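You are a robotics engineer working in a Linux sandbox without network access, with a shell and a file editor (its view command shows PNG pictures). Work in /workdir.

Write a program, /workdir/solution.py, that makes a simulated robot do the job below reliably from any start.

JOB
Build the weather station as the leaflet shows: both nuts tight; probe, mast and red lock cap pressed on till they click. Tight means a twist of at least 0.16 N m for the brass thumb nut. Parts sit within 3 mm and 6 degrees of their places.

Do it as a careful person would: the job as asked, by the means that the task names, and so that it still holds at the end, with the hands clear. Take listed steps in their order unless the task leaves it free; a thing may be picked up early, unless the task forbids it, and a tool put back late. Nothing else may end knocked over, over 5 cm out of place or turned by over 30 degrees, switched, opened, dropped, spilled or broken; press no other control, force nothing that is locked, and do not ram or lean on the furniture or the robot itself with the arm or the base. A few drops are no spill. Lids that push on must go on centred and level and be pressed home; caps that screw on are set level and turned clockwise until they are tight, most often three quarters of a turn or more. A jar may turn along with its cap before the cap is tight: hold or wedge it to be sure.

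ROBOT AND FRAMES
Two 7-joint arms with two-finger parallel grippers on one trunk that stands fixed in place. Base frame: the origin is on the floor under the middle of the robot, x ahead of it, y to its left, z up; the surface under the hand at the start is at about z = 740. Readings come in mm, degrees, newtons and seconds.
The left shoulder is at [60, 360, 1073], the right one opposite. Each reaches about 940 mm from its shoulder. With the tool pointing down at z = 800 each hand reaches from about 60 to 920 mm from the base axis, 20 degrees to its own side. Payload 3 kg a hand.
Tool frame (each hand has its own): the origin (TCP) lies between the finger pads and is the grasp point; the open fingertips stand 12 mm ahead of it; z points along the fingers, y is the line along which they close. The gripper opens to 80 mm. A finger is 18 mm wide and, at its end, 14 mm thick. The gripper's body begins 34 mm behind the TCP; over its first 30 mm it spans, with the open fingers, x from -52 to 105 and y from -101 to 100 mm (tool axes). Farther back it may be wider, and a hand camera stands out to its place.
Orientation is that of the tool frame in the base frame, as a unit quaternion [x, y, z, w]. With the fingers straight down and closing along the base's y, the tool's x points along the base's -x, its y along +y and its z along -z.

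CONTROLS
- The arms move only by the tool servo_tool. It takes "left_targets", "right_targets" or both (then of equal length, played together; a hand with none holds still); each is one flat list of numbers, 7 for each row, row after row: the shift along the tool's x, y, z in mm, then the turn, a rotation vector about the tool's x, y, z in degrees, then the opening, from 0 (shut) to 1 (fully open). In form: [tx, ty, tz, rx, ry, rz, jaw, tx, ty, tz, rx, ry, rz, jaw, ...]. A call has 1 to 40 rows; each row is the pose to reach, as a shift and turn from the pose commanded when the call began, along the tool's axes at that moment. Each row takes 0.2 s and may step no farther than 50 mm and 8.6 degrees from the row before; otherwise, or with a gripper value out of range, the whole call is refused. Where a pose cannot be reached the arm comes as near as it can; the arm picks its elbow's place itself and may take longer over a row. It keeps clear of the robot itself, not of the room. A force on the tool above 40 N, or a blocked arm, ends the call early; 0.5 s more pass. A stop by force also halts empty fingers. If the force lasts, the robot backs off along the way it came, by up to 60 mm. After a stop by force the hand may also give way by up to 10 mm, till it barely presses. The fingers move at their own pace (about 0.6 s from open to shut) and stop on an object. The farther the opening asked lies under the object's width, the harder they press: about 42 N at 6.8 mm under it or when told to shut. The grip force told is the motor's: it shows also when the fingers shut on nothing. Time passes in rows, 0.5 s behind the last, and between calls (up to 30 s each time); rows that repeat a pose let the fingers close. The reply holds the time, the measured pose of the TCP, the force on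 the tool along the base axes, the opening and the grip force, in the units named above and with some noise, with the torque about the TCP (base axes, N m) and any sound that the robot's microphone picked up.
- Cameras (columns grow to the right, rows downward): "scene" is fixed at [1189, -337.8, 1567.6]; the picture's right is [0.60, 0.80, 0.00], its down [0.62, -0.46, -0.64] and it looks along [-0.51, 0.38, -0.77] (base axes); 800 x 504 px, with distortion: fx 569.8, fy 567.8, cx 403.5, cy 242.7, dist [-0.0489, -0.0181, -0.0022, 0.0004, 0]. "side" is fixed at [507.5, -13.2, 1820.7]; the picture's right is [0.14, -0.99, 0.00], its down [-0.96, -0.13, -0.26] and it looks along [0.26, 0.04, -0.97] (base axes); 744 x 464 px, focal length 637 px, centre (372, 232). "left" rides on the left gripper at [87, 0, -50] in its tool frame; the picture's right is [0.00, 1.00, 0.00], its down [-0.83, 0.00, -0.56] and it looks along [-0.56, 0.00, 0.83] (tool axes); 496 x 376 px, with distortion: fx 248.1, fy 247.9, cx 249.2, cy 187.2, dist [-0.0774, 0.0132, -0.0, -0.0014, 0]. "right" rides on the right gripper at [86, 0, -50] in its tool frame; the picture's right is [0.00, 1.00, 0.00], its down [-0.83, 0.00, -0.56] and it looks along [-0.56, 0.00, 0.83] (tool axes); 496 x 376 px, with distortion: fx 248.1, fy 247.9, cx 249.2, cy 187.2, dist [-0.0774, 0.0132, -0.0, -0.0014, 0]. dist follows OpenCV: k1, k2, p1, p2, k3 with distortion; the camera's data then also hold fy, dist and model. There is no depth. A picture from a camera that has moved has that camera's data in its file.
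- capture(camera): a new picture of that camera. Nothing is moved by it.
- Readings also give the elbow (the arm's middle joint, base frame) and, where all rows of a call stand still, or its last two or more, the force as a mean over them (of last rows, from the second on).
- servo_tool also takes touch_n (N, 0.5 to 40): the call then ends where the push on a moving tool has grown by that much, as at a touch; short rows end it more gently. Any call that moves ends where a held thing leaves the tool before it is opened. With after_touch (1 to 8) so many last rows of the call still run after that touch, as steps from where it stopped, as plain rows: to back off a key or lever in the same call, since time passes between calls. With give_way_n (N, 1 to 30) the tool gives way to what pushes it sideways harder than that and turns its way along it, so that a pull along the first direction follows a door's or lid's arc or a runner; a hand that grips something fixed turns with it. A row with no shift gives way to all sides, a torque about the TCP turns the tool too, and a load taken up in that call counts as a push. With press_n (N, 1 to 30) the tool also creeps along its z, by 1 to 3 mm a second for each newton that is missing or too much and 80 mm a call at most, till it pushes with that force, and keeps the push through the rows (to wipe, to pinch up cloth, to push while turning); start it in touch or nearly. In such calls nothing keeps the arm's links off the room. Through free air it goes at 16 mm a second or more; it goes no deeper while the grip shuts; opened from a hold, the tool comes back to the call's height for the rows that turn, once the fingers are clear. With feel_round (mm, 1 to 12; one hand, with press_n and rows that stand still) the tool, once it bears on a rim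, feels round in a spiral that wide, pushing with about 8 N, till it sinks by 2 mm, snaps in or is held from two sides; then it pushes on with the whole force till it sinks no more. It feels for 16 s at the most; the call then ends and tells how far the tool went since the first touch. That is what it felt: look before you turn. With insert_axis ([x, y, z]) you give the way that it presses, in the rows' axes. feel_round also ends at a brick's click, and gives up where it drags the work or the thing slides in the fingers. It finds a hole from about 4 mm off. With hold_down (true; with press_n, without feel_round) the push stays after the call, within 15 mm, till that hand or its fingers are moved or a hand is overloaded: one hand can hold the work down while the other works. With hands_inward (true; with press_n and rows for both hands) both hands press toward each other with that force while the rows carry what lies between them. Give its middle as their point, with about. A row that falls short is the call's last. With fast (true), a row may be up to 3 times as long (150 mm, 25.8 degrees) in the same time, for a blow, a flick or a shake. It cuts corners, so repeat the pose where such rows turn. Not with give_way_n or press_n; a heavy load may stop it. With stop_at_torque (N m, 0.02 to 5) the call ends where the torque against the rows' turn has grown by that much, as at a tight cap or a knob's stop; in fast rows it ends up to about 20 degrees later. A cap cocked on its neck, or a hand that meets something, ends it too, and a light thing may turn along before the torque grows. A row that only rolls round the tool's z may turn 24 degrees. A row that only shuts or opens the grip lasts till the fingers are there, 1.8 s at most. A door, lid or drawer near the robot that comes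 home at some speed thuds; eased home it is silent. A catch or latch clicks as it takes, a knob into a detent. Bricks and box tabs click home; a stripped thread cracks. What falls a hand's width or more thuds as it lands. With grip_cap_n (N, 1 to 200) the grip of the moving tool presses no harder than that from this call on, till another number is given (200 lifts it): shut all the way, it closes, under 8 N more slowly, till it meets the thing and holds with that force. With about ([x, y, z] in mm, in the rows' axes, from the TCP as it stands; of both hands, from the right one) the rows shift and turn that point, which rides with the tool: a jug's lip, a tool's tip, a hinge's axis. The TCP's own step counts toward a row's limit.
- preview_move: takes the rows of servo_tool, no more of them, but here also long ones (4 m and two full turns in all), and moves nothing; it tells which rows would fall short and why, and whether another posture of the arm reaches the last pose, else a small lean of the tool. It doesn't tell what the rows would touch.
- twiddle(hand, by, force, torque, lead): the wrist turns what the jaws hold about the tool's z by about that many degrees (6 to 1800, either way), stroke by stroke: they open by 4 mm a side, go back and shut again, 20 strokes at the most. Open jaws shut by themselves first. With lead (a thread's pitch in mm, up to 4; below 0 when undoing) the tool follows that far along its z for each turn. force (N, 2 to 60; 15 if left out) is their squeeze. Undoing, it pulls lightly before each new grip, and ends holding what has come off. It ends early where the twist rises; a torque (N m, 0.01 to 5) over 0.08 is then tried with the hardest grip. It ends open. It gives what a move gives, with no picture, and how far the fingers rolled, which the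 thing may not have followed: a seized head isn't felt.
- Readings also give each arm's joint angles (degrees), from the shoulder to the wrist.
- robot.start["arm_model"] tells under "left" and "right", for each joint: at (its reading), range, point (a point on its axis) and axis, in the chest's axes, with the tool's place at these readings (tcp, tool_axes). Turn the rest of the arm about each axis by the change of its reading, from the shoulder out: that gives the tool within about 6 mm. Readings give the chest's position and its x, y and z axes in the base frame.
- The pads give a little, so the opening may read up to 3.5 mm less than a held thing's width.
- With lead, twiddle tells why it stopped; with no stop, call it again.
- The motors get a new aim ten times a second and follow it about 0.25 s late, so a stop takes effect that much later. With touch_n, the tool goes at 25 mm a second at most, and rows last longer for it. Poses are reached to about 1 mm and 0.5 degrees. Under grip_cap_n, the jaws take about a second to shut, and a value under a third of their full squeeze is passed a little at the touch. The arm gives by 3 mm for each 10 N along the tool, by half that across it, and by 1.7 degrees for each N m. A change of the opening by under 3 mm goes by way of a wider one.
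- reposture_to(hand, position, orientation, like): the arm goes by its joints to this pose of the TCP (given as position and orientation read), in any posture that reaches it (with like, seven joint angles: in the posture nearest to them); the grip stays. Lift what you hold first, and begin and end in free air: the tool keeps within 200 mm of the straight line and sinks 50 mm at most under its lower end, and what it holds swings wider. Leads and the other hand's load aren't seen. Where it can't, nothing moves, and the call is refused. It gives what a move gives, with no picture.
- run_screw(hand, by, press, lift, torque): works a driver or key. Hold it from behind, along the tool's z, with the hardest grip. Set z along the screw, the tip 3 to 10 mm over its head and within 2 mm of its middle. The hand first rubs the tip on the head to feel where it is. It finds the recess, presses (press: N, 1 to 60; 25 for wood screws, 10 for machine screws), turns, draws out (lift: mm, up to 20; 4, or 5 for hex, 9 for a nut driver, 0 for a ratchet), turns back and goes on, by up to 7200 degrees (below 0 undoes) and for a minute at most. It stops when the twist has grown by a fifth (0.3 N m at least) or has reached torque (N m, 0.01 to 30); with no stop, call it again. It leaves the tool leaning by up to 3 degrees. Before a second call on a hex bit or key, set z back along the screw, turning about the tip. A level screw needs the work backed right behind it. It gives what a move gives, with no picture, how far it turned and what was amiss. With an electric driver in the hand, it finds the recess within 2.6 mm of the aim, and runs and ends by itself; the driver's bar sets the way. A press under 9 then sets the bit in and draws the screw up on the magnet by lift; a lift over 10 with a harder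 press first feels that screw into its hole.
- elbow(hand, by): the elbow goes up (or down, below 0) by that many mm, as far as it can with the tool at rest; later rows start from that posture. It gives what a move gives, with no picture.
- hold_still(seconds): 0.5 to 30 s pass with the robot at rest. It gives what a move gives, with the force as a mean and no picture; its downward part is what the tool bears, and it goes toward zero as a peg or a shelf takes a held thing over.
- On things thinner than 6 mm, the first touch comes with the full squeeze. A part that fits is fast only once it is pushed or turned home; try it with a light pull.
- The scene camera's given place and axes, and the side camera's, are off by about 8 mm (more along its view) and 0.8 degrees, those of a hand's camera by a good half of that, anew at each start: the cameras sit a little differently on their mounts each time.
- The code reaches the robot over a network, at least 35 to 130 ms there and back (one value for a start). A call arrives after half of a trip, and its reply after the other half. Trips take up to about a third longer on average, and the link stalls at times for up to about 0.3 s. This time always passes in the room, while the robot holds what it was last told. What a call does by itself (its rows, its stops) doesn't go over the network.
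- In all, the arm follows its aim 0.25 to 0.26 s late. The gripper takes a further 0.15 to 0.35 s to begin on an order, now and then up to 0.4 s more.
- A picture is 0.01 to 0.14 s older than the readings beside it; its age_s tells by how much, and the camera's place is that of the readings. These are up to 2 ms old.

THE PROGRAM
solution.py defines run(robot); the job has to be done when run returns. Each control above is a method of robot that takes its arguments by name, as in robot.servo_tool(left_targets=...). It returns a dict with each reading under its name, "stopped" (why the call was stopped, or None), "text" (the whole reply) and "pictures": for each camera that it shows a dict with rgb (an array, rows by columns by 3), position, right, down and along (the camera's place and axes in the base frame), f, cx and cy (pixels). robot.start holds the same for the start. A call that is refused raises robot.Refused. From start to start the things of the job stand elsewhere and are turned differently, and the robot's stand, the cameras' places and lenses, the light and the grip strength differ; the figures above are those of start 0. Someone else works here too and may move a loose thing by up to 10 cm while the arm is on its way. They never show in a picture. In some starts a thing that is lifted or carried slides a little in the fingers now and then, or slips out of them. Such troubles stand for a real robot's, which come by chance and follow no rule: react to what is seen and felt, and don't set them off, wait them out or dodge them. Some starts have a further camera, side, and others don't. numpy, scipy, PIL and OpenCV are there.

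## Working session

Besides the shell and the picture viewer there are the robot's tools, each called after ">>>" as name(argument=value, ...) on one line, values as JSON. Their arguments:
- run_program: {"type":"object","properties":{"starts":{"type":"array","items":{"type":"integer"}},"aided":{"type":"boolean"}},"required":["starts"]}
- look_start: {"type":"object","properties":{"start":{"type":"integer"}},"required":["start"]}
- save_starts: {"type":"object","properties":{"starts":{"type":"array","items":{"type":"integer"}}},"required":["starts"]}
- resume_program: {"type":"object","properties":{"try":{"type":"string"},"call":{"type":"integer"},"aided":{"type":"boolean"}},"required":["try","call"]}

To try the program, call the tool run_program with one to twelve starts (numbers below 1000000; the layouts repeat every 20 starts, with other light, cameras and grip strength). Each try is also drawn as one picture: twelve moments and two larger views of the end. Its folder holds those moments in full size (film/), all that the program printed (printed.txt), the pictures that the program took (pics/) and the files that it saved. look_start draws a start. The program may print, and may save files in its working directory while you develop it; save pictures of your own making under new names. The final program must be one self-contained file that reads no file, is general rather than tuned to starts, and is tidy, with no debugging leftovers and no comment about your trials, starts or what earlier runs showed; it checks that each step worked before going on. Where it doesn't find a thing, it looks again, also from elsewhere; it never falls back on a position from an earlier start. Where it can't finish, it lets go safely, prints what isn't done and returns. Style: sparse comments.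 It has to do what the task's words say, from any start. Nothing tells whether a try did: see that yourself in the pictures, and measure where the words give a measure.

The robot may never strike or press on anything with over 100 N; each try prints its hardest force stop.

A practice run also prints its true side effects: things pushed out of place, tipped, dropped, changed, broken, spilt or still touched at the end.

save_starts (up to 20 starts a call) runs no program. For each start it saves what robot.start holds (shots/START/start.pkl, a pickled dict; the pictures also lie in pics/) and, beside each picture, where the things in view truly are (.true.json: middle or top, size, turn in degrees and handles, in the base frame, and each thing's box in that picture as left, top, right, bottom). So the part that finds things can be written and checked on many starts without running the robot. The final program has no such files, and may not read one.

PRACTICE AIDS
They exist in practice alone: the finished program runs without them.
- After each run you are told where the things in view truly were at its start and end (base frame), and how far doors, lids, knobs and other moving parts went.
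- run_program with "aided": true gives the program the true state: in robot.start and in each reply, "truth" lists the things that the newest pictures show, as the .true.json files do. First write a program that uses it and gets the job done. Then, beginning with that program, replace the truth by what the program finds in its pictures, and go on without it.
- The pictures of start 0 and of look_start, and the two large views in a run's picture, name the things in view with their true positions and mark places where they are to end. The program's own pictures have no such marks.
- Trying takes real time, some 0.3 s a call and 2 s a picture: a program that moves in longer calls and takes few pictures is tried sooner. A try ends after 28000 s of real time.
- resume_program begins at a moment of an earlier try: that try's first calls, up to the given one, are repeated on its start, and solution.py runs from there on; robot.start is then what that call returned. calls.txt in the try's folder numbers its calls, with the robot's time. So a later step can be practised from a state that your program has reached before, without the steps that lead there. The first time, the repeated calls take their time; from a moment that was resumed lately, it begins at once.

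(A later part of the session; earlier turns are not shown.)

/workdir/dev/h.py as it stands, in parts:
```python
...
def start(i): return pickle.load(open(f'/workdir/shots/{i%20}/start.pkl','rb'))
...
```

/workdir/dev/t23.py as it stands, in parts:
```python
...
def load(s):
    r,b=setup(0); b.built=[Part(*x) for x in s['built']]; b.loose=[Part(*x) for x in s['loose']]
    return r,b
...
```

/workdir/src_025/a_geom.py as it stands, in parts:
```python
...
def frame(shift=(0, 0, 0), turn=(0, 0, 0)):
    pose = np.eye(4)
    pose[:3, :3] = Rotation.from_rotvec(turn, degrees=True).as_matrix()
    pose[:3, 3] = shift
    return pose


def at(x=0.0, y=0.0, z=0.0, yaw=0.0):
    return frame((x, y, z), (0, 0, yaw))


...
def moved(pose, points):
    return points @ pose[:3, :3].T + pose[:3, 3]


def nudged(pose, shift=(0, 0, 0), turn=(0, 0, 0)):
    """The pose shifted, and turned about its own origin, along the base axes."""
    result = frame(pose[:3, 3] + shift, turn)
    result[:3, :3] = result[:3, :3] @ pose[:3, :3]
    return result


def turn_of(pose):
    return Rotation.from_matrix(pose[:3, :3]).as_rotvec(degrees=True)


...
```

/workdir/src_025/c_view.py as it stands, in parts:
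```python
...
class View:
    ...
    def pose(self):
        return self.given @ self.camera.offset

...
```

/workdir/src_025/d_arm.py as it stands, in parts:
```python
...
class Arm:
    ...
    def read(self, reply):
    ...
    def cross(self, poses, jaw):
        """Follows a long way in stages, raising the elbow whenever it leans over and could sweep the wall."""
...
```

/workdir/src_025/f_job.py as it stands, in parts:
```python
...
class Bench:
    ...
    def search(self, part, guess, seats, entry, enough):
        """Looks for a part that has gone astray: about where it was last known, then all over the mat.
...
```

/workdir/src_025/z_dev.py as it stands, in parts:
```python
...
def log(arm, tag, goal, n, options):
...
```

```bash
cd /workdir; for s in 3 4 8; do echo == $s; grep -B3 "^TROUBLE.*slipped" runs/025_start$s/log.txt | grep -v "^  pic" | cut -c1-230 | head -24; done
```

```text
== 3
  151.4 r 4  [834.0 -74.4 831.2] e[0.8 0.3 -1.6] r0.2 F[0.2 0.3 0.0] Mz0.00 op13.6 el-232 q26,59,-7,72,-38,26,71
DROP probe [826.12 -63.16 868.26]
  157.3 r 6  [810.5 -39.3 892.0] e[-0.9 0.9 -0.3] r0.3 F[-1.0 0.6 0.5] Mz-0.01 op0.0 el-224 q28,50,-5,78,-38,28,68
TROUBLE the probe slipped out of the fingers
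--
  227.6 r 3  [837.0 -80.2 802.5] e[-0.4 1.2 -0.4] r0.1 F[0.7 0.3 0.0] Mz-0.04 op13.9 el-311 q3,70,22,58,20,42,-83
hold [20.27 -0.   33.92] planned [19.69 -0.   34.1 ]
  229.0 r 4  [837.7 -80.9 832.0] e[0.3 0.5 -0.9] r0.1 F[-0.3 0.9 0.4] Mz0.01 op0.2 el-315 q2,66,22,60,20,43,-82
TROUBLE the probe slipped out of the fingers
--
hold [ 0.25 -0.   15.51] planned [ 0. -0. 15.]
  666.6 l 4  [662.7 16.9 793.9] e[0.4 0.9 -0.4] r0.4 F[-0.9 -0.1 -0.5] Mz0.01 op22.3 el221 q28,47,2,91,-2,42,30
  669.3 l 8  [679.1 16.0 877.7] e[-0.1 1.1 -0.6] r0.5 F[-0.9 0.4 -0.8] Mz0.00 op0.0 el238 q26,41,3,88,-3,51,22 #8: the held thing left the tool
TROUBLE the nut slipped out of the fingers
--
  766.4 r 4  [661.4 1.8 793.8] e[-0.3 -0.5 0.4] r0.2 F[0.3 0.3 0.0] Mz-0.05 op22.1 el-231 q25,46,7,94,-6,34,-11
DROP nut [670.17   3.   841.39]
  772.7 r 6  [678.6 2.8 854.6] e[-0.0 -0.9 1.2] r0.4 F[-0.3 0.3 -0.1] Mz0.00 op0.1 el-239 q24,42,7,92,-5,40,-10
TROUBLE the nut slipped out of the fingers
--
  1080.0 r 8  [756.4 -69.3 908.0] e[0.3 -1.2 1.2] r0.2 F[-0.4 1.1 -0.1] Mz-0.01 op20.8 el-273 q16,44,8,79,-4,51,-20
DROP bearing [755.92 -59.64 918.77]
  1085.2 r 6  [756.0 -17.7 917.3] e[0.7 -0.2 -1.5] r0.3 F[0.1 0.2 0.2] Mz-0.01 op0.1 el-249 q20,48,8,71,-5,56,-15
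TROUBLE the bearing slipped out of the fingers
== 4
  142.5 r 4  [837.7 -83.2 831.4] e[0.3 -0.2 0.8] r0.1 F[0.0 -0.6 -1.3] Mz-0.02 op13.5 el-242 q23,59,-3,71,-43,27,72
DROP probe [829.49 -71.7  866.55]
  148.1 r 6  [814.9 -49.7 890.5] e[1.3 -0.5 -0.1] r0.2 F[-0.2 -0.3 -0.2] Mz0.03 op0.0 el-242 q24,50,-1,78,-43,28,69
TROUBLE the probe slipped out of the fingers
--
  257.5 l 4  [755.9 214.1 791.4] e[-1.8 -1.6 -2.8] r0.3 F[-0.1 0.3 -0.9] Mz0.00 op57.1 el317 q7,50,6,85,-6,45,-75
  259.9 l 8  [754.9 182.1 921.4] e[-1.2 2.1 -2.9] r0.3 F[-1.0 0.4 -0.8] Mz-0.01 op57.1 el308 q10,39,6,84,-5,58,-73
  262.0 l 7  [751.9 43.2 923.9] e[-2.8 1.8 -0.4] r0.3 F[-0.5 -0.4 -0.1] Mz0.01 op0.1 el254 q20,48,8,67,-6,64,-62 heard: thud #7: the held thing left the tool
TROUBLE the plate slipped out of the fingers
--
  400.3 l 8  [769.5 67.9 924.8] e[2.3 1.7 0.4] r0.1 F[1.2 0.1 -0.1] Mz0.04 op57.0 el276 q13,49,12,68,-4,62,-67
DROP plate [754.46  41.88 924.1 ]
  406.1 l 6  [756.1 41.8 922.0] e[1.6 -0.1 -2.1] r0.1 F[-0.5 0.1 -0.5] Mz0.05 op0.0 el266 q15,48,13,69,-4,61,-65
TROUBLE the plate slipped out of the fingers
--
  835.0 l 8  [788.9 170.7 925.6] e[-0.2 -0.6 0.0] r0.2 F[0.3 0.4 -1.1] Mz-0.02 op57.2 el265 q22,47,-12,70,9,64,-79
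DROP roof [761.44  66.74 925.57]
  840.4 l 6  [754.1 39.3 924.8] e[-0.4 -1.3 0.6] r0.2 F[-0.4 -0.4 -0.2] Mz-0.01 op0.0 el221 q32,50,-11,66,9,66,-69
TROUBLE the roof slipped out of the fingers
--
  1265.5 l 8  [681.8 77.4 866.2] e[0.1 0.6 0.9] r0.4 F[-0.4 0.4 0.2] Mz0.00 op22.2 el293 q10,39,17,95,-15,48,28
DROP nut [754.77  82.49 923.7 ]
  1272.5 l 6  [757.1 82.3 923.8] e[2.3 -0.2 0.1] r0.2 F[1.5 0.0 -0.1] Mz0.01 op0.0 el294 q8,48,21,72,-17,64,-1
TROUBLE the nut slipped out of the fingers
== 8
  151.8 r 8  [753.4 54.3 876.4] e[-3.3 -0.6 0.8] r0.2 F[-0.3 0.7 0.3] Mz0.01 op13.6 el-196 q36,50,-6,81,-40,24,68
DROP probe [756.7   54.87 849.5 ]
  156.6 r 6  [753.2 53.6 849.8] e[-3.5 -1.3 0.3] r0.2 F[-0.3 -0.7 0.0] Mz0.00 op0.0 el-189 q36,53,-7,80,-41,22,69
TROUBLE the probe slipped out of the fingers
--
hold [ 0.68 -0.   15.03] planned [ 0. -0. 15.]
  749.2 l 4  [670.8 395.3 793.3] e[-0.4 0.6 0.3] r0.2 F[0.4 -0.4 -0.5] Mz-0.01 op57.2 el368 q-1,36,-3,112,3,32,-96
  751.9 l 8  [716.1 222.3 801.0] e[-1.1 1.9 -16.0] r0.2 F[-0.6 0.0 1.0] Mz-0.01 op0.0 el299 q13,42,-2,98,2,40,-80 #8: the held thing left the tool
TROUBLE the plate slipped out of the fingers
--
hold [ 0.15 -0.   15.43] planned [ 0. -0. 15.]
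  864.3 l 4  [849.7 392.3 794.2] e[-0.2 -0.3 -0.6] r0.1 F[-0.2 0.7 -0.5] Mz0.01 op57.3 el386 q-7,70,9,49,-10,62,-89
  866.8 l 8  [805.3 227.8 795.4] e[1.3 10.7 0.6] r0.3 F[-0.7 -1.3 0.0] Mz0.00 op0.0 el332 q3,59,11,68,-11,54,-76 #8: the held thing left the tool
TROUBLE the roof slipped out of the fingers
--
  932.3 l 4  [830.5 320.2 793.6] e[-1.2 -0.4 -0.3] r0.3 F[0.9 0.0 -0.4] Mz-0.01 op57.5 el368 q-5,63,13,61,-14,57,-82
  934.8 l 8  [802.0 210.4 864.5] e[-0.4 0.3 -1.3] r0.3 F[-0.2 -0.2 -0.2] Mz0.05 op57.5 el332 q2,53,15,70,-14,59,-73
  936.2 l 8  [799.5 201.5 893.2] e[18.0 70.3 -32.6] r0.5 F[-0.4 -0.2 0.5] Mz-0.03 op0.0 el330 q2,50,15,70,-14,61,-72 #4: the held thing left the tool
TROUBLE the roof slipped out of the fingers
--
  1198.1 l 4  [668.7 21.3 792.5] e[1.2 0.8 -0.8] r0.4 F[1.0 0.5 0.1] Mz0.00 op22.0 el228 q26,47,4,90,-4,42,16
DROP nut [667.84  20.7  817.07]
  1203.5 l 6  [668.7 21.4 863.6] e[0.9 0.7 -1.5] r0.4 F[0.2 -0.3 -1.0] Mz0.00 op0.3 el240 q26,40,4,92,-4,48,16
TROUBLE the nut slipped out of the fingers
```

```bash
cd /workdir; cat src/c_view.py
```

```text
# ---------------------------------------------------------------- pictures

def camera_pose(picture):
    pose = frame(picture['position'])
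    axes = np.array([picture['right'], picture['down'], picture['along']]).T
    pose[:3, :3] = Rotation.from_matrix(axes).as_matrix()
    return pose


def doubled(normals):
    """Directions as vectors of twice their angle, so that opposite ones count as the same."""
    x, y = normals.T
    return np.array([x * x - y * y, 2 * x * y]).T


class Camera:
    """A hand camera: its given mount, and the correction found by calibration."""

    def __init__(self, mount):
        self.mount = mount
        self.grey = None
        self.correct(np.zeros(9))

    def correct(self, fix):
        self.fix = fix      # shift, turn, then cx, cy and f
        self.offset = frame(fix[:3], fix[3:6])


class View:
    def __init__(self, picture, camera, tool, opening):
        self.camera = camera
        self.tool = tool
        self.given = tool @ camera.mount
        self.fingers = [Part('finger', pose, FINGER) for pose in finger_poses(self.tool, opening)]
        self.focal = np.array([picture['f'], picture.get('fy', picture['f'])], float)
        self.centre = np.array([picture['cx'], picture['cy']]) - 0.5
        self.dist = np.array(picture.get('dist', [0] * 5), float)
        self.rgb = cv2.GaussianBlur(np.asarray(picture['rgb'], np.float32), (0, 0), 0.7)
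        self.size = np.array(self.rgb.shape[1::-1])
        if camera.grey is None:
            camera.grey = np.median(self.rgb[50:240, 60:-60].reshape(-1, 3), 0)
        soft = np.log(cv2.GaussianBlur(self.rgb, (0, 0), 0.6) + 20)
        gx, gy = (cv2.Sobel(soft, -1, dx, 1 - dx) / 8 for dx in (1, 0))
        xx, yy, xy = (gx * gx).sum(2), (gy * gy).sum(2), (gx * gy).sum(2)
        scale = cv2.dilate(xx + yy, np.ones((5, 5))) + 0.04 ** 2
        self.grain = np.dstack([xx - yy, 2 * xy]) / scale[..., None]

    @property
    def pose(self):
        return self.given @ self.camera.offset

    @property
    def eye(self):
        return self.pose[:3, 3]

    def project(self, points):
        pose, fix = self.pose, self.camera.fix
        local = (points - pose[:3, 3]) @ pose[:3, :3]
        depth = np.maximum(local[..., 2], 1)
        x, y = (local[..., 0] / depth).clip(-2, 2), (local[..., 1] / depth).clip(-2, 2)
        k1, k2, p1, p2, _ = self.dist
        r2 = np.minimum(x * x + y * y, 2.5)
        gain = 1 + k1 * r2 + k2 * r2 * r2
        flat = np.stack([x * gain + 2 * p1 * x * y + p2 * (r2 + 2 * x * x),
                         y * gain + 2 * p2 * x * y + p1 * (r2 + 2 * y * y)], -1)
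        return flat * (self.focal + fix[8]) + self.centre + fix[6:8]

    def sample(self, image, pixels):
        columns, rows = np.rint(pixels).astype(int).clip(0, self.size - 1).T
        return image[rows.T, columns.T]

    def tint(self, colour, pixels):
        logs = np.log(self.sample(self.rgb, pixels) / self.camera.grey + 0.08)
        return COLOURS[colour][0](logs[..., 0] - logs[..., 1], logs[..., 1] - logs[..., 2], logs.max(-1))

    def sees(self, points, things=()):
        """Which points lie in the picture, behind neither the hand nor the things."""
        pixels = self.project(points)
        eye = self.eye
        seen = ((pixels > 4) & (pixels < self.size - [5, 16])).all(1)
        seen &= (points - eye) @ self.pose[:3, 2] > 15
        if not seen.any():
            return seen
        blockers = self.fingers + list(things)
        sight = points[seen] - eye
        towards = np.array([thing.middle for thing in blockers]) - eye
        aside = (towards ** 2).sum(1) - ((sight @ towards.T) ** 2 / (sight ** 2).sum(1)[:, None]).max(0)
        for thing, squared in zip(blockers, aside):
            if squared < (thing.shape.radius + 2) ** 2:
                back = inv(thing.pose)
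                margin = 1.5 if thing.kind == 'finger' else -0.4
                seen[seen] = ~thing.shape.hides(moved(back, points[seen]), moved(back, eye), margin)
        return seen

    def outline(self, part, things=()):
        """The part's visible edge points, their normals in the picture and their lengths in pixels."""
        edges = part.shape.outline(moved(inv(part.pose), self.eye))
        points = moved(part.pose, edges[:, :3])
        seen = self.sees(points, [part] + [t for t in things if t is not part])
        points, edges = points[seen], edges[seen]
        run = (self.project(points + 0.1 * edges[:, 3:6] @ part.pose[:3, :3].T) - self.project(points)) * 10
        length = norm(run, axis=1) + 1e-9
        return points, run[:, ::-1] * [1, -1] / length[:, None], length * edges[:, 6]

    def edge_match(self, points, normals, weights):
        """How well edges of the picture run along the points; these may come in batches."""
        return (self.sample(self.grain, self.project(points)) * doubled(normals)).sum(-1) @ weights

    def without(self, things):
        """A copy, less the edges that the known things explain."""
        twin = copy.copy(self)
        twin.grain = self.grain.copy()
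        for thing in things:
            points, normals, lengths = self.outline(thing, things)
            half = normals[:, ::-1] * [-0.5, 0.5] * lengths[:, None]
            strokes = [*zip(self.project(points) - half, self.project(points) + half)]
            for solid in thing.shape.solids:
                points = moved(thing.pose, solid.cloud)
                if solid.colour and ((points - self.eye) @ self.pose[:3, 2]).min() > 15:
                    hull = cv2.convexHull(self.project(points).astype(np.float32))[:, 0]
                    strokes += zip(hull, np.roll(hull, 1, 0))
            known = np.zeros_like(twin.grain)
            for a, b in strokes:
                cv2.line(known, *np.rint([a, b]).astype(int).tolist(), (-doubled(unit(b - a))).tolist(), 5)
            twin.grain -= known * np.maximum((known * twin.grain).sum(2, keepdims=True), 0)
        return twin

    def blurred(self):
        twin = copy.copy(self)
        twin.grain = cv2.GaussianBlur(self.grain, (0, 0), 1.5)
        return twin

    def find_edges(self, pixels, normals, reach):
        """The distance along each normal to the best edge within reach, and its contrast."""
        steps = np.arange(-np.ceil(reach) - 1.5, np.ceil(reach) + 1.6, 0.5)
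        line = (pixels[:, None] + normals[:, None] * steps[:, None]).astype(np.float32)
        profile = cv2.remap(self.rgb, line[..., 0], line[..., 1], cv2.INTER_CUBIC,
                            borderMode=cv2.BORDER_REPLICATE)
        slope = norm(profile[:, 2:] - profile[:, :-2], axis=2)
        left, mid, right = slope[:, :-2], slope[:, 1:-1], slope[:, 2:]
        steps = steps[2:-2]
        contrast = mid * ((mid >= left) & (mid > right)) / (profile[:, 2:-2].mean(2) + 20)
        best = np.arange(len(pixels)), np.argmax(np.sqrt(contrast) * np.exp(-0.5 * (steps / reach) ** 2), 1)
        bend = np.minimum(left[best] - 2 * mid[best] + right[best], -1e-6)
        return steps[best[1]] + (0.25 * (left[best] - right[best]) / bend).clip(-0.5, 0.5), contrast[best]


FLAT = np.eye(6)[[0, 1, 5]]     # freedoms: shifts in mm, then turns in degrees, along the base axes
SLIDE = np.eye(6)[:2]
FREE = np.eye(6)
FIX_SPREAD = np.array([6, 6, 6, 0.7, 0.7, 0.7, 1.5, 1.5, 1.0])


class Body:
    """Parts that move as one during a fit; each row of freedoms is a motion of one expected spread."""

    def __init__(self, parts, freedoms):
        self.parts = parts
        self.freedoms = np.asarray(freedoms, float).reshape(-1, 6)
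        self.travel = np.zeros(len(self.freedoms))

    def step(self, amounts):
        self.travel += amounts
        motion = amounts @ self.freedoms
        change = nudged(self.parts[0].pose, motion[:3], motion[3:]) @ inv(self.parts[0].pose)
        for part in self.parts:
            part.pose = change @ part.pose


def fit(views, bodies, things=(), reaches=(3, 2, 1.5, 1.5), camera=None, rise=0.0):
    """Moves the bodies until their outlines lie on the pictures' edges; returns the share that do.

    With a camera, its correction is fitted as well, and the bodies' common height within about rise.
    """
    ends = np.cumsum([0] + [len(body.freedoms) for body in bodies])
    share = 0.0
    for reach in reaches:
        rows, misses, weights = [], [], []
        for view, (i, body) in itertools.product(views, enumerate(bodies)):
            for part in body.parts:
                points, normals, lengths = view.outline(part, things)
                if len(points) < 4:
                    continue
                pixels = view.project(points)
                miss, contrast = view.find_edges(pixels, normals, reach)
                pull = np.stack([((view.project(points + 0.05 * axis) - pixels) * normals).sum(1) * 20
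                                 for axis in np.eye(3)], 1)
                swing = np.radians(np.cross(points - body.parts[0].position, pull))
                row = np.zeros((len(points), ends[-1] + (10 if camera else 0)))
                row[:, ends[i]:ends[i + 1]] = np.c_[pull, swing] @ body.freedoms.T
                if camera:
                    axes = view.pose[:3, :3]
                    zoom = ((pixels - view.centre) / view.focal * normals).sum(1)
                    row[:, -10:-1] = FIX_SPREAD * np.c_[
                        -pull @ axes, -np.radians(np.cross(points - view.eye, pull)) @ axes, normals, zoom]
                    row[:, -1] = pull[:, 2] * rise
                rows.append(row)
                misses.append(np.where(contrast > 0.04, miss, 99))
                weights.append(np.c_[lengths, np.minimum(lengths, 3) * np.minimum(contrast / 0.2, 1)])
        if not rows:
            return 0.0
        rows, misses, (lengths, weights) = np.vstack(rows), np.concatenate(misses), np.vstack(weights).T
        prior = np.concatenate([body.travel for body in bodies]
                               + ([camera.fix / FIX_SPREAD, [0]] if camera else []))
        step = np.zeros(len(prior))
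        for _ in range(6):
            trust = weights / (1 + ((misses - rows @ step) / (0.2 + reach / 4)) ** 2) ** 2
            step = np.linalg.solve(rows.T @ (rows * trust[:, None]) + np.eye(len(step)),
                                   rows.T @ (trust * misses) - prior)
        for i, body in enumerate(bodies):
            body.step(step[ends[i]:ends[i + 1]])
        if camera:
            camera.correct(camera.fix + step[-10:-1] * FIX_SPREAD)
            for part in (part for body in bodies for part in body.parts):
                part.pose = nudged(part.pose, step[-1] * rise * UP)
        share = lengths @ (np.abs(misses - rows @ step) < 1.0) / lengths.sum()
    return share


def hunt(views, parts, shifts, things=(), yaws=(0,), pivot=None):
    """Shifts the parts, and turns them about the pivot's z, to where their outlines match best; returns the match."""
    pivot = at(*parts[0].position) if pivot is None else pivot
    start = [part.pose for part in parts]
    best, best_change = -1.0, np.eye(4)
    for yaw in yaws:
        change = pivot @ at(yaw=yaw) @ inv(pivot)
        for part, pose in zip(parts, start):
            part.pose = change @ pose
        match, length = np.zeros(len(shifts)), 0.0
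        for view in views:
            points, normals, lengths = map(np.concatenate, zip(*[view.outline(p, [*parts, *things]) for p in parts]))
            if lengths.sum() > 25:
                some = slice(None, None, 1 + len(points) // 120)
                weights = lengths[some] * lengths.sum() / lengths[some].sum()
                match += view.edge_match(points[some] + shifts[:, None], normals[some], weights)
                length += lengths.sum()
        if length and match.max() / length > best:
            best, best_change = match.max() / length, frame(shifts[match.argmax()]) @ change
    for part, pose in zip(parts, start):
        part.pose = best_change @ pose
    return best


def calibrate(camera, views, parts, rise):
    """Corrects the camera's mount from views of the same parts; returns the change in their height."""
    sightings = []
    for view, (i, part) in itertools.product(views, enumerate(parts)):
        trial = Part(part.kind, part.pose)
        if view.sees(part.middle[None])[0] and hunt([view], [trial], lattice(20)) > 0.35:
            sightings.append((view, i, part.middle, view.project(trial.middle)))
    if len(sightings) < 8:
        raise Trouble('too few parts in view to calibrate the camera')

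    def misses(x):
        camera.correct(np.r_[x[:3], np.zeros(6)])
        shifts = np.c_[x[4:].reshape(-1, 2), np.full(len(parts), x[3] * rise / 8)]
        return np.concatenate([view.project(middle + shifts[i]) - pixel for view, i, middle, pixel in sightings]
                              + [x / 8])

    height = parts[0].position[2]
    x = least_squares(misses, np.zeros(4 + 2 * len(parts)), loss='soft_l1').x
    x = least_squares(misses, x, loss='cauchy').x
    camera.correct(np.r_[x[:3], np.zeros(6)])
    for part, shift in zip(parts, x[4:].reshape(-1, 2)):
        part.pose = nudged(part.pose, (*shift, x[3] * rise / 8))
    share = fit(views, [Body([part], FLAT * 5) for part in parts], parts, (4, 3, 2, 1.5, 1.5), camera, rise)
    if share < 0.5:
        raise Trouble('the camera could not be calibrated')
    return parts[0].position[2] - height


def evidence(views, parts, things=(), by_colour=True):
    """How many pixels of the parts' outlines the pictures bear out, and how many are in sight."""
    matched = length = 0.0
    tints = {}
    for view, part in itertools.product(views, parts):
        points, normals, lengths = view.outline(part, [*parts, *things])
        matched += view.edge_match(points, normals, lengths) if len(points) else 0
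        length += lengths.sum()
        for solid in (solid for solid in part.shape.solids if solid.colour and by_colour and len(parts) < 3):
            some = slice(None, None, 1 + len(solid.skin) // 120)
            points = moved(part.pose, solid.skin[some])
            sight, facing = view.eye - points, 0.15 if solid.colour == 'seal' else 0.5
            points = points[(solid.normals[some] @ part.pose[:3, :3].T * sight).sum(1) > facing * norm(sight, axis=1)]
            points = points[view.sees(points, [*parts, *things])]
            tints.setdefault(solid.colour, []).extend(view.tint(solid.colour, view.project(points)))
    if any(len(values) > 4 and np.percentile(values, 60) < COLOURS[colour][1] for colour, values in tints.items()):
        return 0.0, length
    return matched, length


def likeness(views, parts, things=(), by_colour=True):
    """How well the pictures show the parts where they are posed, 0 to 1; None if they are out of sight."""
    matched, length = evidence(views, parts, things, by_colour)
    return matched / length if length >= 40 else None


def spots(view, part, middle, reach, things, count):
    """Poses about middle, turned and slid from the part's, where its colour stands out in its shape."""
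    colour = part.shape.solids[0].colour
    centre = moved(part.pose, part.shape.middles[0])
    pieces = [moved(part.pose, s.cloud) - centre for s in part.shape.solids if s.colour == colour]
    whole = np.vstack(pieces)
    pitch = np.clip(part.shape.radius / 14, 2, 4)
    half = int(norm(whole[:, :2], axis=1).max() / pitch) + 5
    aim = (view.eye + 180 * view.pose[:3, 2])[:2]
    low, high = np.maximum(np.subtract(middle, reach), aim - 190), np.minimum(np.add(middle, reach), aim + 190)
    if (low >= high).any():
        return []
    xs, ys = (np.arange(a - half * pitch, b + half * pitch, pitch) for a, b in zip(low, high))
    grid = box(xs, ys, (centre[2],))
    seen = view.sees(grid + (grid - view.eye) / 2, things).reshape(len(xs), -1).astype(np.float32)
    tint = view.tint(colour, view.project(grid)).reshape(seen.shape).astype(np.float32) * seen
    if tilt_of(part.pose) % 175 > 5:
        yaws = np.arange(0, 360, 10)
    else:
        yaws = np.arange(0, 1 if part.kind == 'hub' else PERIOD.get(part.kind, 1), 10)
    scores = []
    for yaw in yaws:
        inside = np.zeros((2 * half + 1,) * 2, np.float32)
        for piece in pieces:
            corners = np.rint(moved(at(yaw=yaw), piece)[:, 1::-1] / pitch).astype(np.int32) + half
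            cv2.fillConvexPoly(inside, cv2.convexHull(corners), 1)
        means = []
        for mask in (inside, cv2.dilate(inside, np.ones((7, 7))) - inside):
            total, cover = (cv2.filter2D(image, -1, mask / mask.sum(), borderType=cv2.BORDER_CONSTANT)
                            for image in (tint, seen))
            means.append(np.where(cover > 0.3, total / (np.abs(cover) + 1e-6), np.nan))
        scores.append(np.nan_to_num(means[0] - means[1]))
    score, turn = np.max(scores, 0), np.argmax(scores, 0)
    score[:half] = score[-half:] = score[:, :half] = score[:, -half:] = 0
    poses = []
    while len(poses) < count and score.max() > 0.1:
        i, j = np.unravel_index(score.argmax(), score.shape)
        poses.append(at(xs[i], ys[j], 0, yaws[turn[i, j]]) @ at(*-centre[:2]) @ part.pose)
        score[np.hypot(xs[:, None] - xs[i], ys - ys[j]) < max(16, 0.8 * np.ptp(whole, axis=0)[:2].min())] = 0
    return poses


def overlaps(part, things):
    body = part.shape.cloud[part.shape.cloud[:, 2] >= 0]        # pins and pegs go into things
    core = moved(part.pose, np.vstack([part.shape.middles[:1], body[::4]]))
    return any(thing.shape.gap(moved(inv(thing.pose), core)) < -2.5 for thing in things)


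def find(views, kind, rest, middle, reach, things, count=1):
    """Candidates (likeness, part) for count parts of that kind lying as rest does, best first."""
    in_holder = kind in HOLDERS and kind != 'bearing' and tilt_of(rest) < 5
    found = []
    for view in views:
        sure = [part for score, part in found if score > 0.35]
        if len(sure) >= count:
            break
        for pose in spots(view, Part(kind, rest), middle, reach, [*things, *sure], count - len(sure) + 2):
            parts = [Part(kind, pose)]
            parts += [holder_of(parts[0])] if in_holder else []
            if kind == 'hub':
                hunt([view], parts, lattice(6), things, range(0, 120, 5))
            elif kind in PERIOD or tilt_of(rest) > 5:
                hunt([view], parts, lattice(9, 1.5), things, range(-9, 10, 3))
            else:
                hunt([view], parts, lattice(20 if in_holder else 3 if kind == 'bearing' else 8), things)
            if (likeness([view], parts, things) or 0) > 0.15:
                fit(views, [Body(parts, FLAT * 4)], things, (3, 1.5))
                score = likeness(views, parts, things) or 0.0
                rivals = [item for item in found if overlaps(parts[0], [item[1]])]
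                if score > max([0.15] + [item[0] for item in rivals]) and not overlaps(parts[0], things):
                    found = [item for item in found if item not in rivals] + [(score, parts[0])]
    return sorted(found, key=lambda item: -item[0])


def resting_poses(kind):
    """The ways in which a part lies on a level surface at height 0."""
    x, y, z = np.eye(3)
    downs = {'plate': (-z, z), 'roof': (-z, z), 'cup': (-y, y), 'hub': (-z,), 'probe': (x,), 'mast': (x, -z),
             'cap': (-z, x, z), 'nut': (-z, z, x, unit(x - z))}.get(kind, (-z, x))
    cloud = SHAPES[kind].cloud
    faces = ConvexHull(cloud).equations
    poses = []
    for down in downs:
        if kind in PERIOD:
            down = max(faces[faces[:, :3] @ down > 0.92], key=lambda face: face[:3] @ cloud.mean(0) + face[3])[:3]
        axis = np.cross(down, -UP) + 1e-6 * x
        pose = frame(turn=unit(axis) * np.degrees(np.arccos(np.clip(-down[2], -1, 1))))
        poses.append(nudged(pose, -moved(pose, cloud)[:, 2].min() * UP))
    return poses


def turned(part, turn):
    """The part's pose after a turn about its middle, along its own axes."""
    return part.pose @ frame(part.shape.middle, turn) @ frame(-part.shape.middle)


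def tumble(views, part, board, things):
    """Tips and shifts the part, in ever smaller steps, for as long as its outline matches better."""
    def settle(trial, span, pitch):
        rise = -clearance(board, trial)
        heights = np.arange(max(rise - 1, -2 * span), max(rise, 0) + 2 * span, pitch)
        return hunt(views, [trial], lattice(span, pitch, heights), things)

    best = settle(part, 12, 2.4)
    axes = np.eye(3)[:3 if part.kind in PERIOD else 2]
    for angle in np.array([1, 1, 0.5, 0.5, 0.25]) * min(28, 900 / part.shape.radius):
        for axis in axes:
            for trial in [Part(part.kind, turned(part, axis * angle * way)) for way in (1, -1)]:
                score = settle(trial, 4, 2)
                if score > best:
                    best, part.pose = score, trial.pose


def tidy_pose(part):
    """Of the poses that a symmetric part cannot be told apart in, the one that is easiest to plan with."""
    pose = part.pose
    if part.kind in REVERSIBLE and pose[2, 2] < 0:
        pose = pose @ frame((0, 0, REVERSIBLE[part.kind]), (180, 0, 0))
    if part.kind not in PERIOD:
        x, y, _ = (1e-4, 0, 1) @ pose[:3, :3]
        pose = pose @ at(yaw=np.degrees(np.arctan2(y, x)))
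    return pose


def oddities(views, board, middle, reach, things, count):
    """Points about middle where the views show edges that nothing known explains."""
    steps = np.arange(-reach, reach, 4)
    grid = box(middle[0] + steps, middle[1] + steps, (0,))
    grid[:, 2] = ground(board, grid) + 7
    total = cover = 0
    for view in views:
        seen = (view.sees(grid, things) & on_table(board, grid)).reshape(len(steps), -1).astype(np.float32)
        edges = norm(view.sample(view.grain, view.project(grid)), axis=1).reshape(seen.shape)
        total = total + cv2.GaussianBlur(edges * seen, (0, 0), 2)
        cover = cover + cv2.GaussianBlur(seen, (0, 0), 2)
    score, points = (total / (cover + 0.6)).ravel(), []
    while len(points) < count and score.max() > 0.03:
        points.append(grid[score.argmax()])
        score[norm(grid - points[-1], axis=1) < 28] = 0
    return points


def lies_freely(part, board, things):
    """Whether the part rests on something without sinking into anything."""
    cloud = part.cloud()
    propped = any(thing.shape.gap(moved(inv(thing.pose), cloud)) < 3 for thing in things)
    return (-1.5 - part.shape.radius / 40 < clearance(board, part) < (200 if propped else 3) and not overlaps(part, things)
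            and on_table(board, cloud.mean(0)))


def rough_poses(views, rough, kind, middle, reach, board, things):
    """Yields resting poses of the kind, fitted loosely to whatever stands out about middle."""
    shape, rests = SHAPES[kind], resting_poses(kind)
    lying = Part(kind, nudged(rests[0], board[2, 3] * UP))
    points = [moved(pose, shape.middles[0]) for view in views for pose in spots(view, lying, middle, reach, things, 3)]
    points += oddities(rough, board, middle, reach, things, 5) if shape.radius < 50 else []
    for (i, point), rest in itertools.product(enumerate(points), rests):
        if on_table(board, point) and all(norm((point - other)[:2]) > 9 for other in points[:i]):
            plane = at(*point[:2], ground(board, point))
            for quarter in range(0, PERIOD.get(kind, 1) if abs(rest[2, 2]) > 0.99 else 360, 90):
                part = Part(kind, plane @ at(*-moved(rest, shape.middles[0])[:2]) @ rest)
                yaws = range(quarter, quarter + 90, 15 if shape.radius < 50 else 9)
                hunt(rough, [part], lattice(12, 3, (0, 7, 14)), things, yaws, plane)
                yield part.pose


def refinements(views, rough, start, board, things):
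    """Yields (doubt, part): the start fitted as it lies, and tipped in any way."""
    level = Part(start.kind, start.pose)
    if abs(clearance(board, level)) < 4:
        level.pose = nudged(level.pose, -clearance(board, level) * UP)
    fit(views, [Body([level], FLAT * [3, 3, 3, 6, 6, 6])], things)
    yield 0.0, level
    for flip in (0, 180) if start.kind in LOUVRES else (0,):
        part = Part(start.kind, turned(start, (flip, 0, 0)))
        tumble(rough, part, board, things)
        start.pose = part.pose = tidy_pose(part)
        fit(views, [Body([part], FREE * [3, 3, 3, 6, 6, 6])], things)
        yield 0.05, part


def find_fallen(views, kind, middle, reach, board, things, guesses=(), shelves=()):
    """The (likeness, part) that best shows a part of that kind lying in any way about middle.

    Shelves are points on other things that it may have landed on.
    """
    if not views:
        return 0.0, None
    bare = [view.without([*things, Part('board', board, BOARD_RIM)]) for view in views]
    rough = [view.blurred() for view in bare]
    poses = list(rough_poses(views, rough, kind, middle, reach, board, things))
    for shelf in shelves:
        poses += rough_poses([], rough, kind, shelf[:2], 64, at_height(board, shelf[2]), things)
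    starts = [Part(kind, tidy_pose(Part(kind, pose))) for pose in poses]
    scores = [hunt(rough, [part], lattice(3, 1.5, (0, 3, 6)), things, (-5, 0, 5),
                   at(*moved(part.pose, part.shape.middles[0]))) for part in starts]
    say('    starts', len(starts), [(round(float(scores[i]), 2), starts[i].middle.round().tolist()) for i in np.argsort(scores)[::-1][:5]])  # DEV
    tried, found = [], [(0.0, 0.0, None)]
    for start in [Part(kind, pose) for pose in guesses] + [starts[i] for i in np.argsort(scores)[::-1]]:
        if len(tried) < 9 and all(apart(tidy_pose(start), pose) > 20 for pose in tried) and likeness(views, [start], things):
            tried.append(tidy_pose(start))
            for doubt, part in refinements(views, rough, start, board, things):
                part.pose = tidy_pose(part)
                if lies_freely(part, board, things):
                    matched, length = evidence(bare, [part], things)
                    score = matched / (length + 40)
                    found.append(((score - doubt) * np.sqrt(length), score, part))
                say('    try', doubt, round(likeness(views, [part], things) or 0, 2), round(likeness(bare, [part], things) or 0, 2), part.middle.round(), round(tilt_of(part.pose)), round(clearance(board, part), 1), found[-1][2] is part and round(found[-1][0], 1))  # DEV
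    return max(found, key=lambda item: item[0])[1:]


def find_threaded(views, kind, seats, entry, board, things):
    """The (likeness, part) that best shows a part of that kind on one of the seats, or caught on the way down."""
    trials = [Part(kind, nudged(seat, height * UP)) for seat in seats for height in np.arange(0, entry + 3, 3)]
    level = max(trials, key=lambda trial: hunt(views, [trial], lattice(1), things))
    tipped = Part(kind, level.pose)
    tumble([view.without(things).blurred() for view in views], tipped, board, things)
    found = []
    for doubt, part in ((0, level), (0.04, tipped)):
        fit(views, [Body([part], FREE * [1, 1, 2, 4, 4, 2])], things)
        found.append(((likeness(views, [part], things) or 0.0) - doubt, part))
    return max(found, key=lambda item: item[0])
```

```bash
cd /workdir; cat > dev/t40.py <<'E'
import re,pickle,sys,glob
exec(open('/workdir/src/a_geom.py').read())
np.set_printoptions(precision=1,suppress=True,linewidth=200)
st=pickle.load(open('/workdir/shots/0/start.pkl','rb'))
def chain(side,q):
    m=st['arm_model'][side]; pose=at(0,0,1073); O=[];A=[]
    for p,a,d in zip(np.array(m['point']),np.array(m['axis']),np.array(q)-m['at']):
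        O.append(moved(pose,p));A.append(pose[:3,:3]@a); pose=pose@frame(p,a*d)@frame(-p)
    t=frame(m['tcp']); t[:3,:3]=Rotation.from_matrix(np.array(m['tool_axes']).T).as_matrix()
    t=pose@t;O=np.array(O);A=np.array(A)
    return t,np.c_[np.radians(np.cross(A,t[:3,3]-O)),A].T,O
rows=[]
for f in sorted(glob.glob('/workdir/runs/025_*/log.txt')):
    last={}
    for l in open(f):
        m=re.match(r'  ([\d.]+) ([lr]) (\d+) (.*?) ?\[(.*?)\].* el(-?\d+) q([-\d,]+)(.*)',l)
        if not m: continue
        side={'l':'left','r':'right'}[m[2]]; q=np.array(m[7].split(','),float)
        if side in last and int(m[3])>=5 and not m[8].strip() and not m[4].strip(): rows.append((side,last[side],q,float(m[6])))
        last[side]=q
print(len(rows))
rng=np.random.default_rng(0)
data=[]
for side,q0,q1,el in rows:
    a,b=chain(side,q0)[0],chain(side,q1)[0]
    sw=np.degrees(np.arccos(np.clip(a[:3,2]@b[:3,2],-1,1)))
    if sw>20 or rng.uniform()<0.03: data.append((side,q0,q1,el,a,b,sw))
rng.shuffle(data); data=data[:250]
def sim(side,q,a,b,W,pull=0):
    n=8; turn=turn_of(b@inv(a))
    for s in np.arange(1,n+1)/n:
        g=nudged(a,(b-a)[:3,3]*s,turn*s)
        for _ in range(1+(s==1)):
            t,J,O=chain(side,q); e=np.r_[g[:3,3]-t[:3,3],turn_of(g@inv(t))]
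            q=q+W*(np.linalg.pinv(J*W)@e)
    return q,chain(side,q)[2][3]
for W in ([1]*7,[.5,.5,.5,1,1,1,1],[.7,.7,.7,.7,1,1,1],[1.4,1.4,1.4,1,1,1,1]):
    err=[];mv=[]
    for side,q0,q1,el,a,b,sw in data:
        q,e=sim(side,q0,a,b,np.array(W)); err.append(e[1]-el); mv.append(el-chain(side,q0)[2][3][1])
    err=np.array(err);print(W,'rms',err.std().round(1),'p95',np.percentile(abs(err),95).round(),'max',abs(err).max().round(),'move rms',np.std(mv).round())
E
time python3 dev/t40.py
```

```text
3011
[1, 1, 1, 1, 1, 1, 1] rms 2.8 p95 6.0 max 11.0 move rms 53.0
[0.5, 0.5, 0.5, 1, 1, 1, 1] rms 20.3 p95 48.0 max 87.0 move rms 53.0
[0.7, 0.7, 0.7, 0.7, 1, 1, 1] rms 12.0 p95 26.0 max 48.0 move rms 53.0
[1.4, 1.4, 1.4, 1, 1, 1, 1] rms 12.6 p95 26.0 max 38.0 move rms 53.0
real	0m22.059s
user	0m20.612s
sys	0m0.245s
```

```bash
cd /workdir; python3 - <<'E'
import re,glob,numpy as np
for f in sorted(glob.glob('runs/02[2-5]_*/log.txt')):
    L=[];R=[];C=[];foot=None
    for l in open(f):
        m=re.match(r'  ([\d.]+) ([lr]) .* el(-?\d+) ',l+' ')
        if l.startswith('survey'):
            foot=re.search(r"'foot', \(\[(.*?)\]",l); foot=foot and foot[1]
        if not m: continue
        e=int(m[3])
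        if 'leant' in l: C.append((m[2],e))
        else: (L if m[2]=='l' else R).append(e)
    if L: print(f[5:-8],'foot',foot,'left max',max(L),'right min',min(R),'inner',min(L),max(R),'contact',sorted(set(C),key=lambda c:abs(c[1]))[:3])
E
ls start0; python3 - <<'E'
import json,glob
for s in range(20):
    f=glob.glob(f'/workdir/shots/{s}/pics/*scene.true.json')
    if f:
        t=json.load(open(f[0])); t=t if isinstance(t,list) else t.get('things',t)
        c=json.load(open(f[0].replace('.true','')))
        print(s,[x.get('middle') or x.get('top') for x in t if 'foot' in x['name']],c['position'])
E
```

```text
023_start0 foot 788.7,  38.7, 749.  left max 368 right min -325 inner 205 -171 contact []
023_start10 foot 784.5,  61.9, 748.6 left max 358 right min -309 inner 222 -178 contact []
023_start17 foot 784.3,  48.5, 748.9 left max 381 right min -322 inner 217 -177 contact []
023_start18 foot 779. ,  41.2, 747.8 left max 372 right min -329 inner 208 -196 contact []
023_start2 foot 785.3,  40.1, 748.8 left max 362 right min -336 inner 210 -164 contact []
023_start22 foot 784.9,  39.8, 747.8 left max 368 right min -325 inner 208 -185 contact []
023_start25 foot 789.6,  30.4, 749.7 left max 352 right min -332 inner 206 -170 contact []
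023_start30 foot 784.5,  61.8, 749.2 left max 375 right min -329 inner 226 -159 contact []
024_start0 foot 789.1,  39. , 749.9 left max 368 right min -366 inner 225 -134 contact [('r', -445)]
024_start11 foot 783.6,  29.9, 748.9 left max 361 right min -323 inner 203 -184 contact []
024_start3 foot 783.4,  48.8, 748.6 left max 368 right min -347 inner 214 -186 contact []
024_start4 foot 785.1,  40.2, 748.4 left max 364 right min -330 inner 205 -196 contact []
024_start6 foot 786.9,  51.7, 748.6 left max 372 right min -310 inner 220 -178 contact []
024_start7 foot 784.8,  40.3, 749.1 left max 364 right min -327 inner 211 -183 contact []
024_start8 foot 787.7,  53.7, 748.2 left max 367 right min -317 inner 195 -317 contact []
024_start9 foot 784.9,  39.7, 749.1 left max 369 right min -358 inner 251 -275 contact []
025_start0 foot 789.3,  38.7, 749.4 left max 391 right min -431 inner 239 -221 contact [('r', -388), ('r', -431), ('r', -433)]
025_start11 foot 783.5,  30.1, 749.2 left max 386 right min -403 inner 129 -176 contact []
025_start3 foot 783.4,  49. , 748.7 left max 383 right min -358 inner 180 -169 contact []
025_start4 foot 785.1,  40.1, 748.  left max 460 right min -388 inner 156 -161 contact []
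025_start6 foot 786.8,  51.8, 748.1 left max 385 right min -431 inner 156 -172 contact [('r', -357), ('r', -425), ('r', -428)]
025_start7 foot 785.1,  39.9, 748.9 left max 393 right min -430 inner 181 -186 contact [('l', 181), ('l', 254), ('l', 280)]
025_start8 foot 787.2,  54. , 748.6 left max 388 right min -366 inner 187 -123 contact []
025_start9 foot 784.9,  40. , 749.4 left max 406 right min -435 inner 182 -52 contact [('r', -371), ('r', -423), ('r', -425)]
pics
0 [None] [1189.0, -337.8, 1567.6]
1 [None] [1204.3, -231.1, 1641.0]
2 [None] [1189.9, -289.4, 1592.5]
3 [None] [1189.1, -377.6, 1531.0]
4 [None] [1172.6, -354.8, 1566.7]
5 [None] [482.7, 102.5, 1811.3]
6 [None] [1185.0, -394.8, 1523.1]
7 [None] [951.4, -392.7, 1668.6]
8 [None] [443.6, 161.4, 1796.5]
9 [None] [413.9, 240.1, 1777.5]
10 [None] [1179.2, -295.2, 1611.2]
11 [None] [428.7, 262.0, 1774.2]
12 [None] [475.2, 99.1, 1821.4]
13 [None] [479.0, -50.7, 1804.4]
14 [None] [-74.6, 10.9, 1512.0]
15 [None] [1202.9, -118.5, 1656.0]
16 [None] [495.0, 239.0, 1800.1]
17 [None] [1177.9, -164.2, 1652.3]
18 [None] [1103.2, -326.1, 1630.9]
19 [None] [1178.1, 260.8, 1662.3]
```

```bash
cd /workdir; grep -n -B6 -A2 "left .*leant" runs/025_start7/log.txt | grep -v "  pic" | cut -c1-280 | head -50; grep -n "el460\|el45[0-9]" runs/025_start4/log.txt | head -3 | cut -c1-200
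```

```text
1910-  2405.5 r 10  [703.4 -211.7 971.6] e[2.4 0.1 0.2] r0.1 F[-0.3 -0.2 0.5] Mz0.03 op34.1 el-354 q-5,28,18,96,3,60,-151 hardest press of base, trunk or arm so far: 37 N
1912-check_hold [(0.28), (0.34), (0.03)] [15.94  0.61 24.22] [-0.   37.29 -0.  ]
1913-  2408.4 l 8  [630.2 112.7 1022.0] e[-0.6 0.8 1.4] r0.2 F[-0.5 0.9 0.0] Mz0.03 op27.5 el336 q2,13,12,117,62,54,-46 hardest press of base, trunk or arm so far: 37 N
1914-  2410.6 l 8  [664.2 -88.0 1045.8] e[-2.2 -0.3 1.2] r0.3 F[-1.0 0.2 0.9] Mz0.02 op27.5 el308 q4,37,25,97,102,65,-87 hardest press of base, trunk or arm so far: 37 N
1915-  2411.7 l 0 elbow=0.17 [663.6 -88.4 1044.7] e[-2.8 -0.7 0.1] r0.2 F[-0.4 -0.1 -0.3] Mz-0.04 op27.5 el289 q11,36,16,97,106,69,-86 left hand out of reach, approached as far as the arm can: row 1 hardest press of base, trunk or arm so far: 37 N
1916:  2414.1 l 8  [662.6 -113.5 1003.0] e[-8.9 2.7 84.7] r1.3 F[-0.1 0.7 0.7] Mz-0.04 op27.5 el280 q11,45,18,93,109,73,-96 the left wrist leant on something, up to 45 N hardest press of base, trunk or arm so far: 44 N #5: the arm was blocked (hand on something outside)
1917-TROUBLE the left hand was stopped on its way
1918:  2415.2 r 3  [702.6 -211.1 972.1] e[1.6 0.7 0.7] r0.1 F[0.0 0.9 -0.5] Mz-0.01 op34.1 el-354 q-5,27,18,97,3,60,-151 the left wrist leant on something, up to 7 N hardest press of base, trunk or arm so far: 44 N
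1919:  2416.7 l 0 elbow=0.11 [663.1 -112.9 1002.5] e[0.5 0.6 -0.5] r0.1 F[0.0 -0.8 0.7] Mz-0.03 op27.5 el254 q21,43,5,93,116,79,-94 left hand out of reach, approached as far as the arm can: row 1 the left wrist leant on something, up to 7 N hardest press of base, trunk or arm so 
1920:  2418.9 l 8  [637.7 37.7 1044.9] e[-0.7 0.0 0.9] r0.4 F[-0.3 -0.7 0.2] Mz-0.01 op27.5 el303 q22,18,-6,112,85,63,-63 the left wrist leant on something, up to 7 N hardest press of base, trunk or arm so far: 44 N
1921-  2421.1 l 8  [600.3 279.2 1043.2] e[0.6 -0.3 -0.8] r0.3 F[0.5 0.2 -0.8] Mz-0.01 op27.5 el351 q21,1,-16,123,17,56,-10 hardest press of base, trunk or arm so far: 44 N
1922-  2423.0 l 7  [591.1 340.1 1019.5] e[1.1 0.1 -0.5] r0.2 F[0.7 0.1 -0.2] Mz0.01 op27.5 el357 q19,0,-17,126,0,53,2 hardest press of base, trunk or arm so far: 44 N
990:  1186.3 l 8  [727.8 178.2 849.8] e[0.1 -0.8 -1.7] r0.3 F[-0.4 0.6 -0.2] Mz-0.01 op57.0 el451 q-28,55,41,91,25,51,-42
1006:  1208.7 l 4  [690.8 198.6 894.0] e[0.9 -0.1 -1.5] r0.2 F[0.6 -0.3 -0.3] Mz-0.02 op74.1 el460 q-26,56,28,91,64,84,-48
```

```bash
cd /workdir; for s in 3 8 4 6 9; do echo == $s; grep -B40 "^SKIP there is no way" runs/025_start$s/log.txt | grep "^close\|^===\|^SKIP\|^  pic" | tail -6 | cut -c1-160; done; sed -n 1,30p dev/t23.py; cat dev/ov.py | head -40
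```

```text
== 3
  pic 73 right drift 0.66
  pic 74 right drift 0.74
close bearing 0.38 [757.51 -45.24 752.19] [0. 0. 1.]
=== plan bearing [757.51 -45.24 748.69] 0 plan
=== plan bearing [757.51 -45.24 748.69] 0 aside
SKIP there is no way to grip the bearing
== 8
  pic 128 right drift 0.84
  pic 129 right drift 0.98
close bearing 0.32 [759.8  -48.88 752.07] [0. 0. 1.]
=== plan bearing [759.8  -48.88 748.57] 0 plan
=== plan bearing [759.8  -48.88 748.57] 0 aside
SKIP there is no way to grip the bearing
== 4
  pic 108 left drift 0.83
=== plan nut [914.47  44.5  752.31] 180 plan
=== plan nut [914.47  44.5  752.31] 180 aside
SKIP there is no way to grip the nut
== 6
  pic 16 left drift 0.37
  pic 17 left drift 0.50
close probe 0.40 [854.57  24.2  755.71] [-0.61  0.79  0.  ]
=== plan probe [864.33  11.52 755.71] 90 plan
=== plan probe [864.33  11.52 755.71] 90 aside
SKIP there is no way to grip the probe
== 9
  pic 451 right drift 1.59
SKIP the cup could not be fitted
SKIP there is no way to grip the cup
from fake import *
import h
h.say=lambda *a:0
def scenes():
    "room state before each kind's last part is fitted"
    f='/workdir/dev/scenes.pkl'
    if os.path.exists(f): return pickle.load(open(f,'rb'))
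    r,b=setup(0); r.check=False; mount=b.mount; out=[]
    def rec(kind,base,places,entry):
        s=dict(kind=kind,built=[(p.kind,p.pose) for p in b.built],seats=[base.pose@p for p in places],entry=entry); before=[(p,p.pose) for p in b.loose]
        q=mount(kind,base,places,entry); s['home']=[T for p,T in before if p is q][0]; s['loose']=[(p.kind,T) for p,T in before if p is not q]; out.append(s); return q
    b.mount=rec
    for k in b.build(): pass
    pickle.dump(out,open(f,'wb')); return out
def load(s):
    r,b=setup(0); b.built=[Part(*x) for x in s['built']]; b.loose=[Part(*x) for x in s['loose']]
    return r,b
def sample(b,s,rng,sd=45):
    kind=s['kind']; rests=resting_poses(kind); k=rng.integers(len(rests)); part=Part(kind,np.eye(4))
    while True:
        u=rng.uniform(); xy=(s['home'][:2,3]*u+b.built[0].position[:2]*(1-u))+rng.normal(0,sd,2)
        part.pose=at(*xy,0,rng.uniform(0,360))@rests[k]; part.pose=nudged(part.pose,np.r_[xy-part.middle[:2],0])
        part.pose=nudged(part.pose,-clearance(b.board,part)*UP); part.pose=tidy_pose(part)
        if not overlaps(part,b.things([part])) and b.room([part]).for_part(part,nudged(part.pose,.5*UP))>0.2 and xy[0]<915 and xy[0]>580: return k,part
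if __name__=='__main__':
    S=scenes(); N=int(sys.argv[2]); fails=[]
    for i in map(int,sys.argv[1].split(',')):
        s=S[i]; r,b=load(s); rng=np.random.default_rng(i); t=time.time(); bad=[]
        for n in range(N):
            k,part=sample(b,s,rng); b.loose.append(part)
# ov.py scale run:n ... : overlays
exec(open('/workdir/dev/h.py').read())
sc=float(sys.argv[1]); ims=[]
for a in sys.argv[2:]:
    run,n=a.split(':')[:2]; v,s=state(run,int(n)); mode=a.split(':')[2] if a.count(':')>1 else 'b'
    ps=s['built']+s['held']+(s['loose'] if 'l' in mode else [])
    if 'n' in mode: ims.append(cv2.resize((255*(v.raw[...,::-1]/255.)**0.7).astype(np.uint8),None,fx=sc,fy=sc,interpolation=cv2.INTER_CUBIC)); continue
    ims.append(draw(v,ps,ps+s['holders'],sc,25,full='f' in mode,gamma=0.75))
sheet(ims)
```

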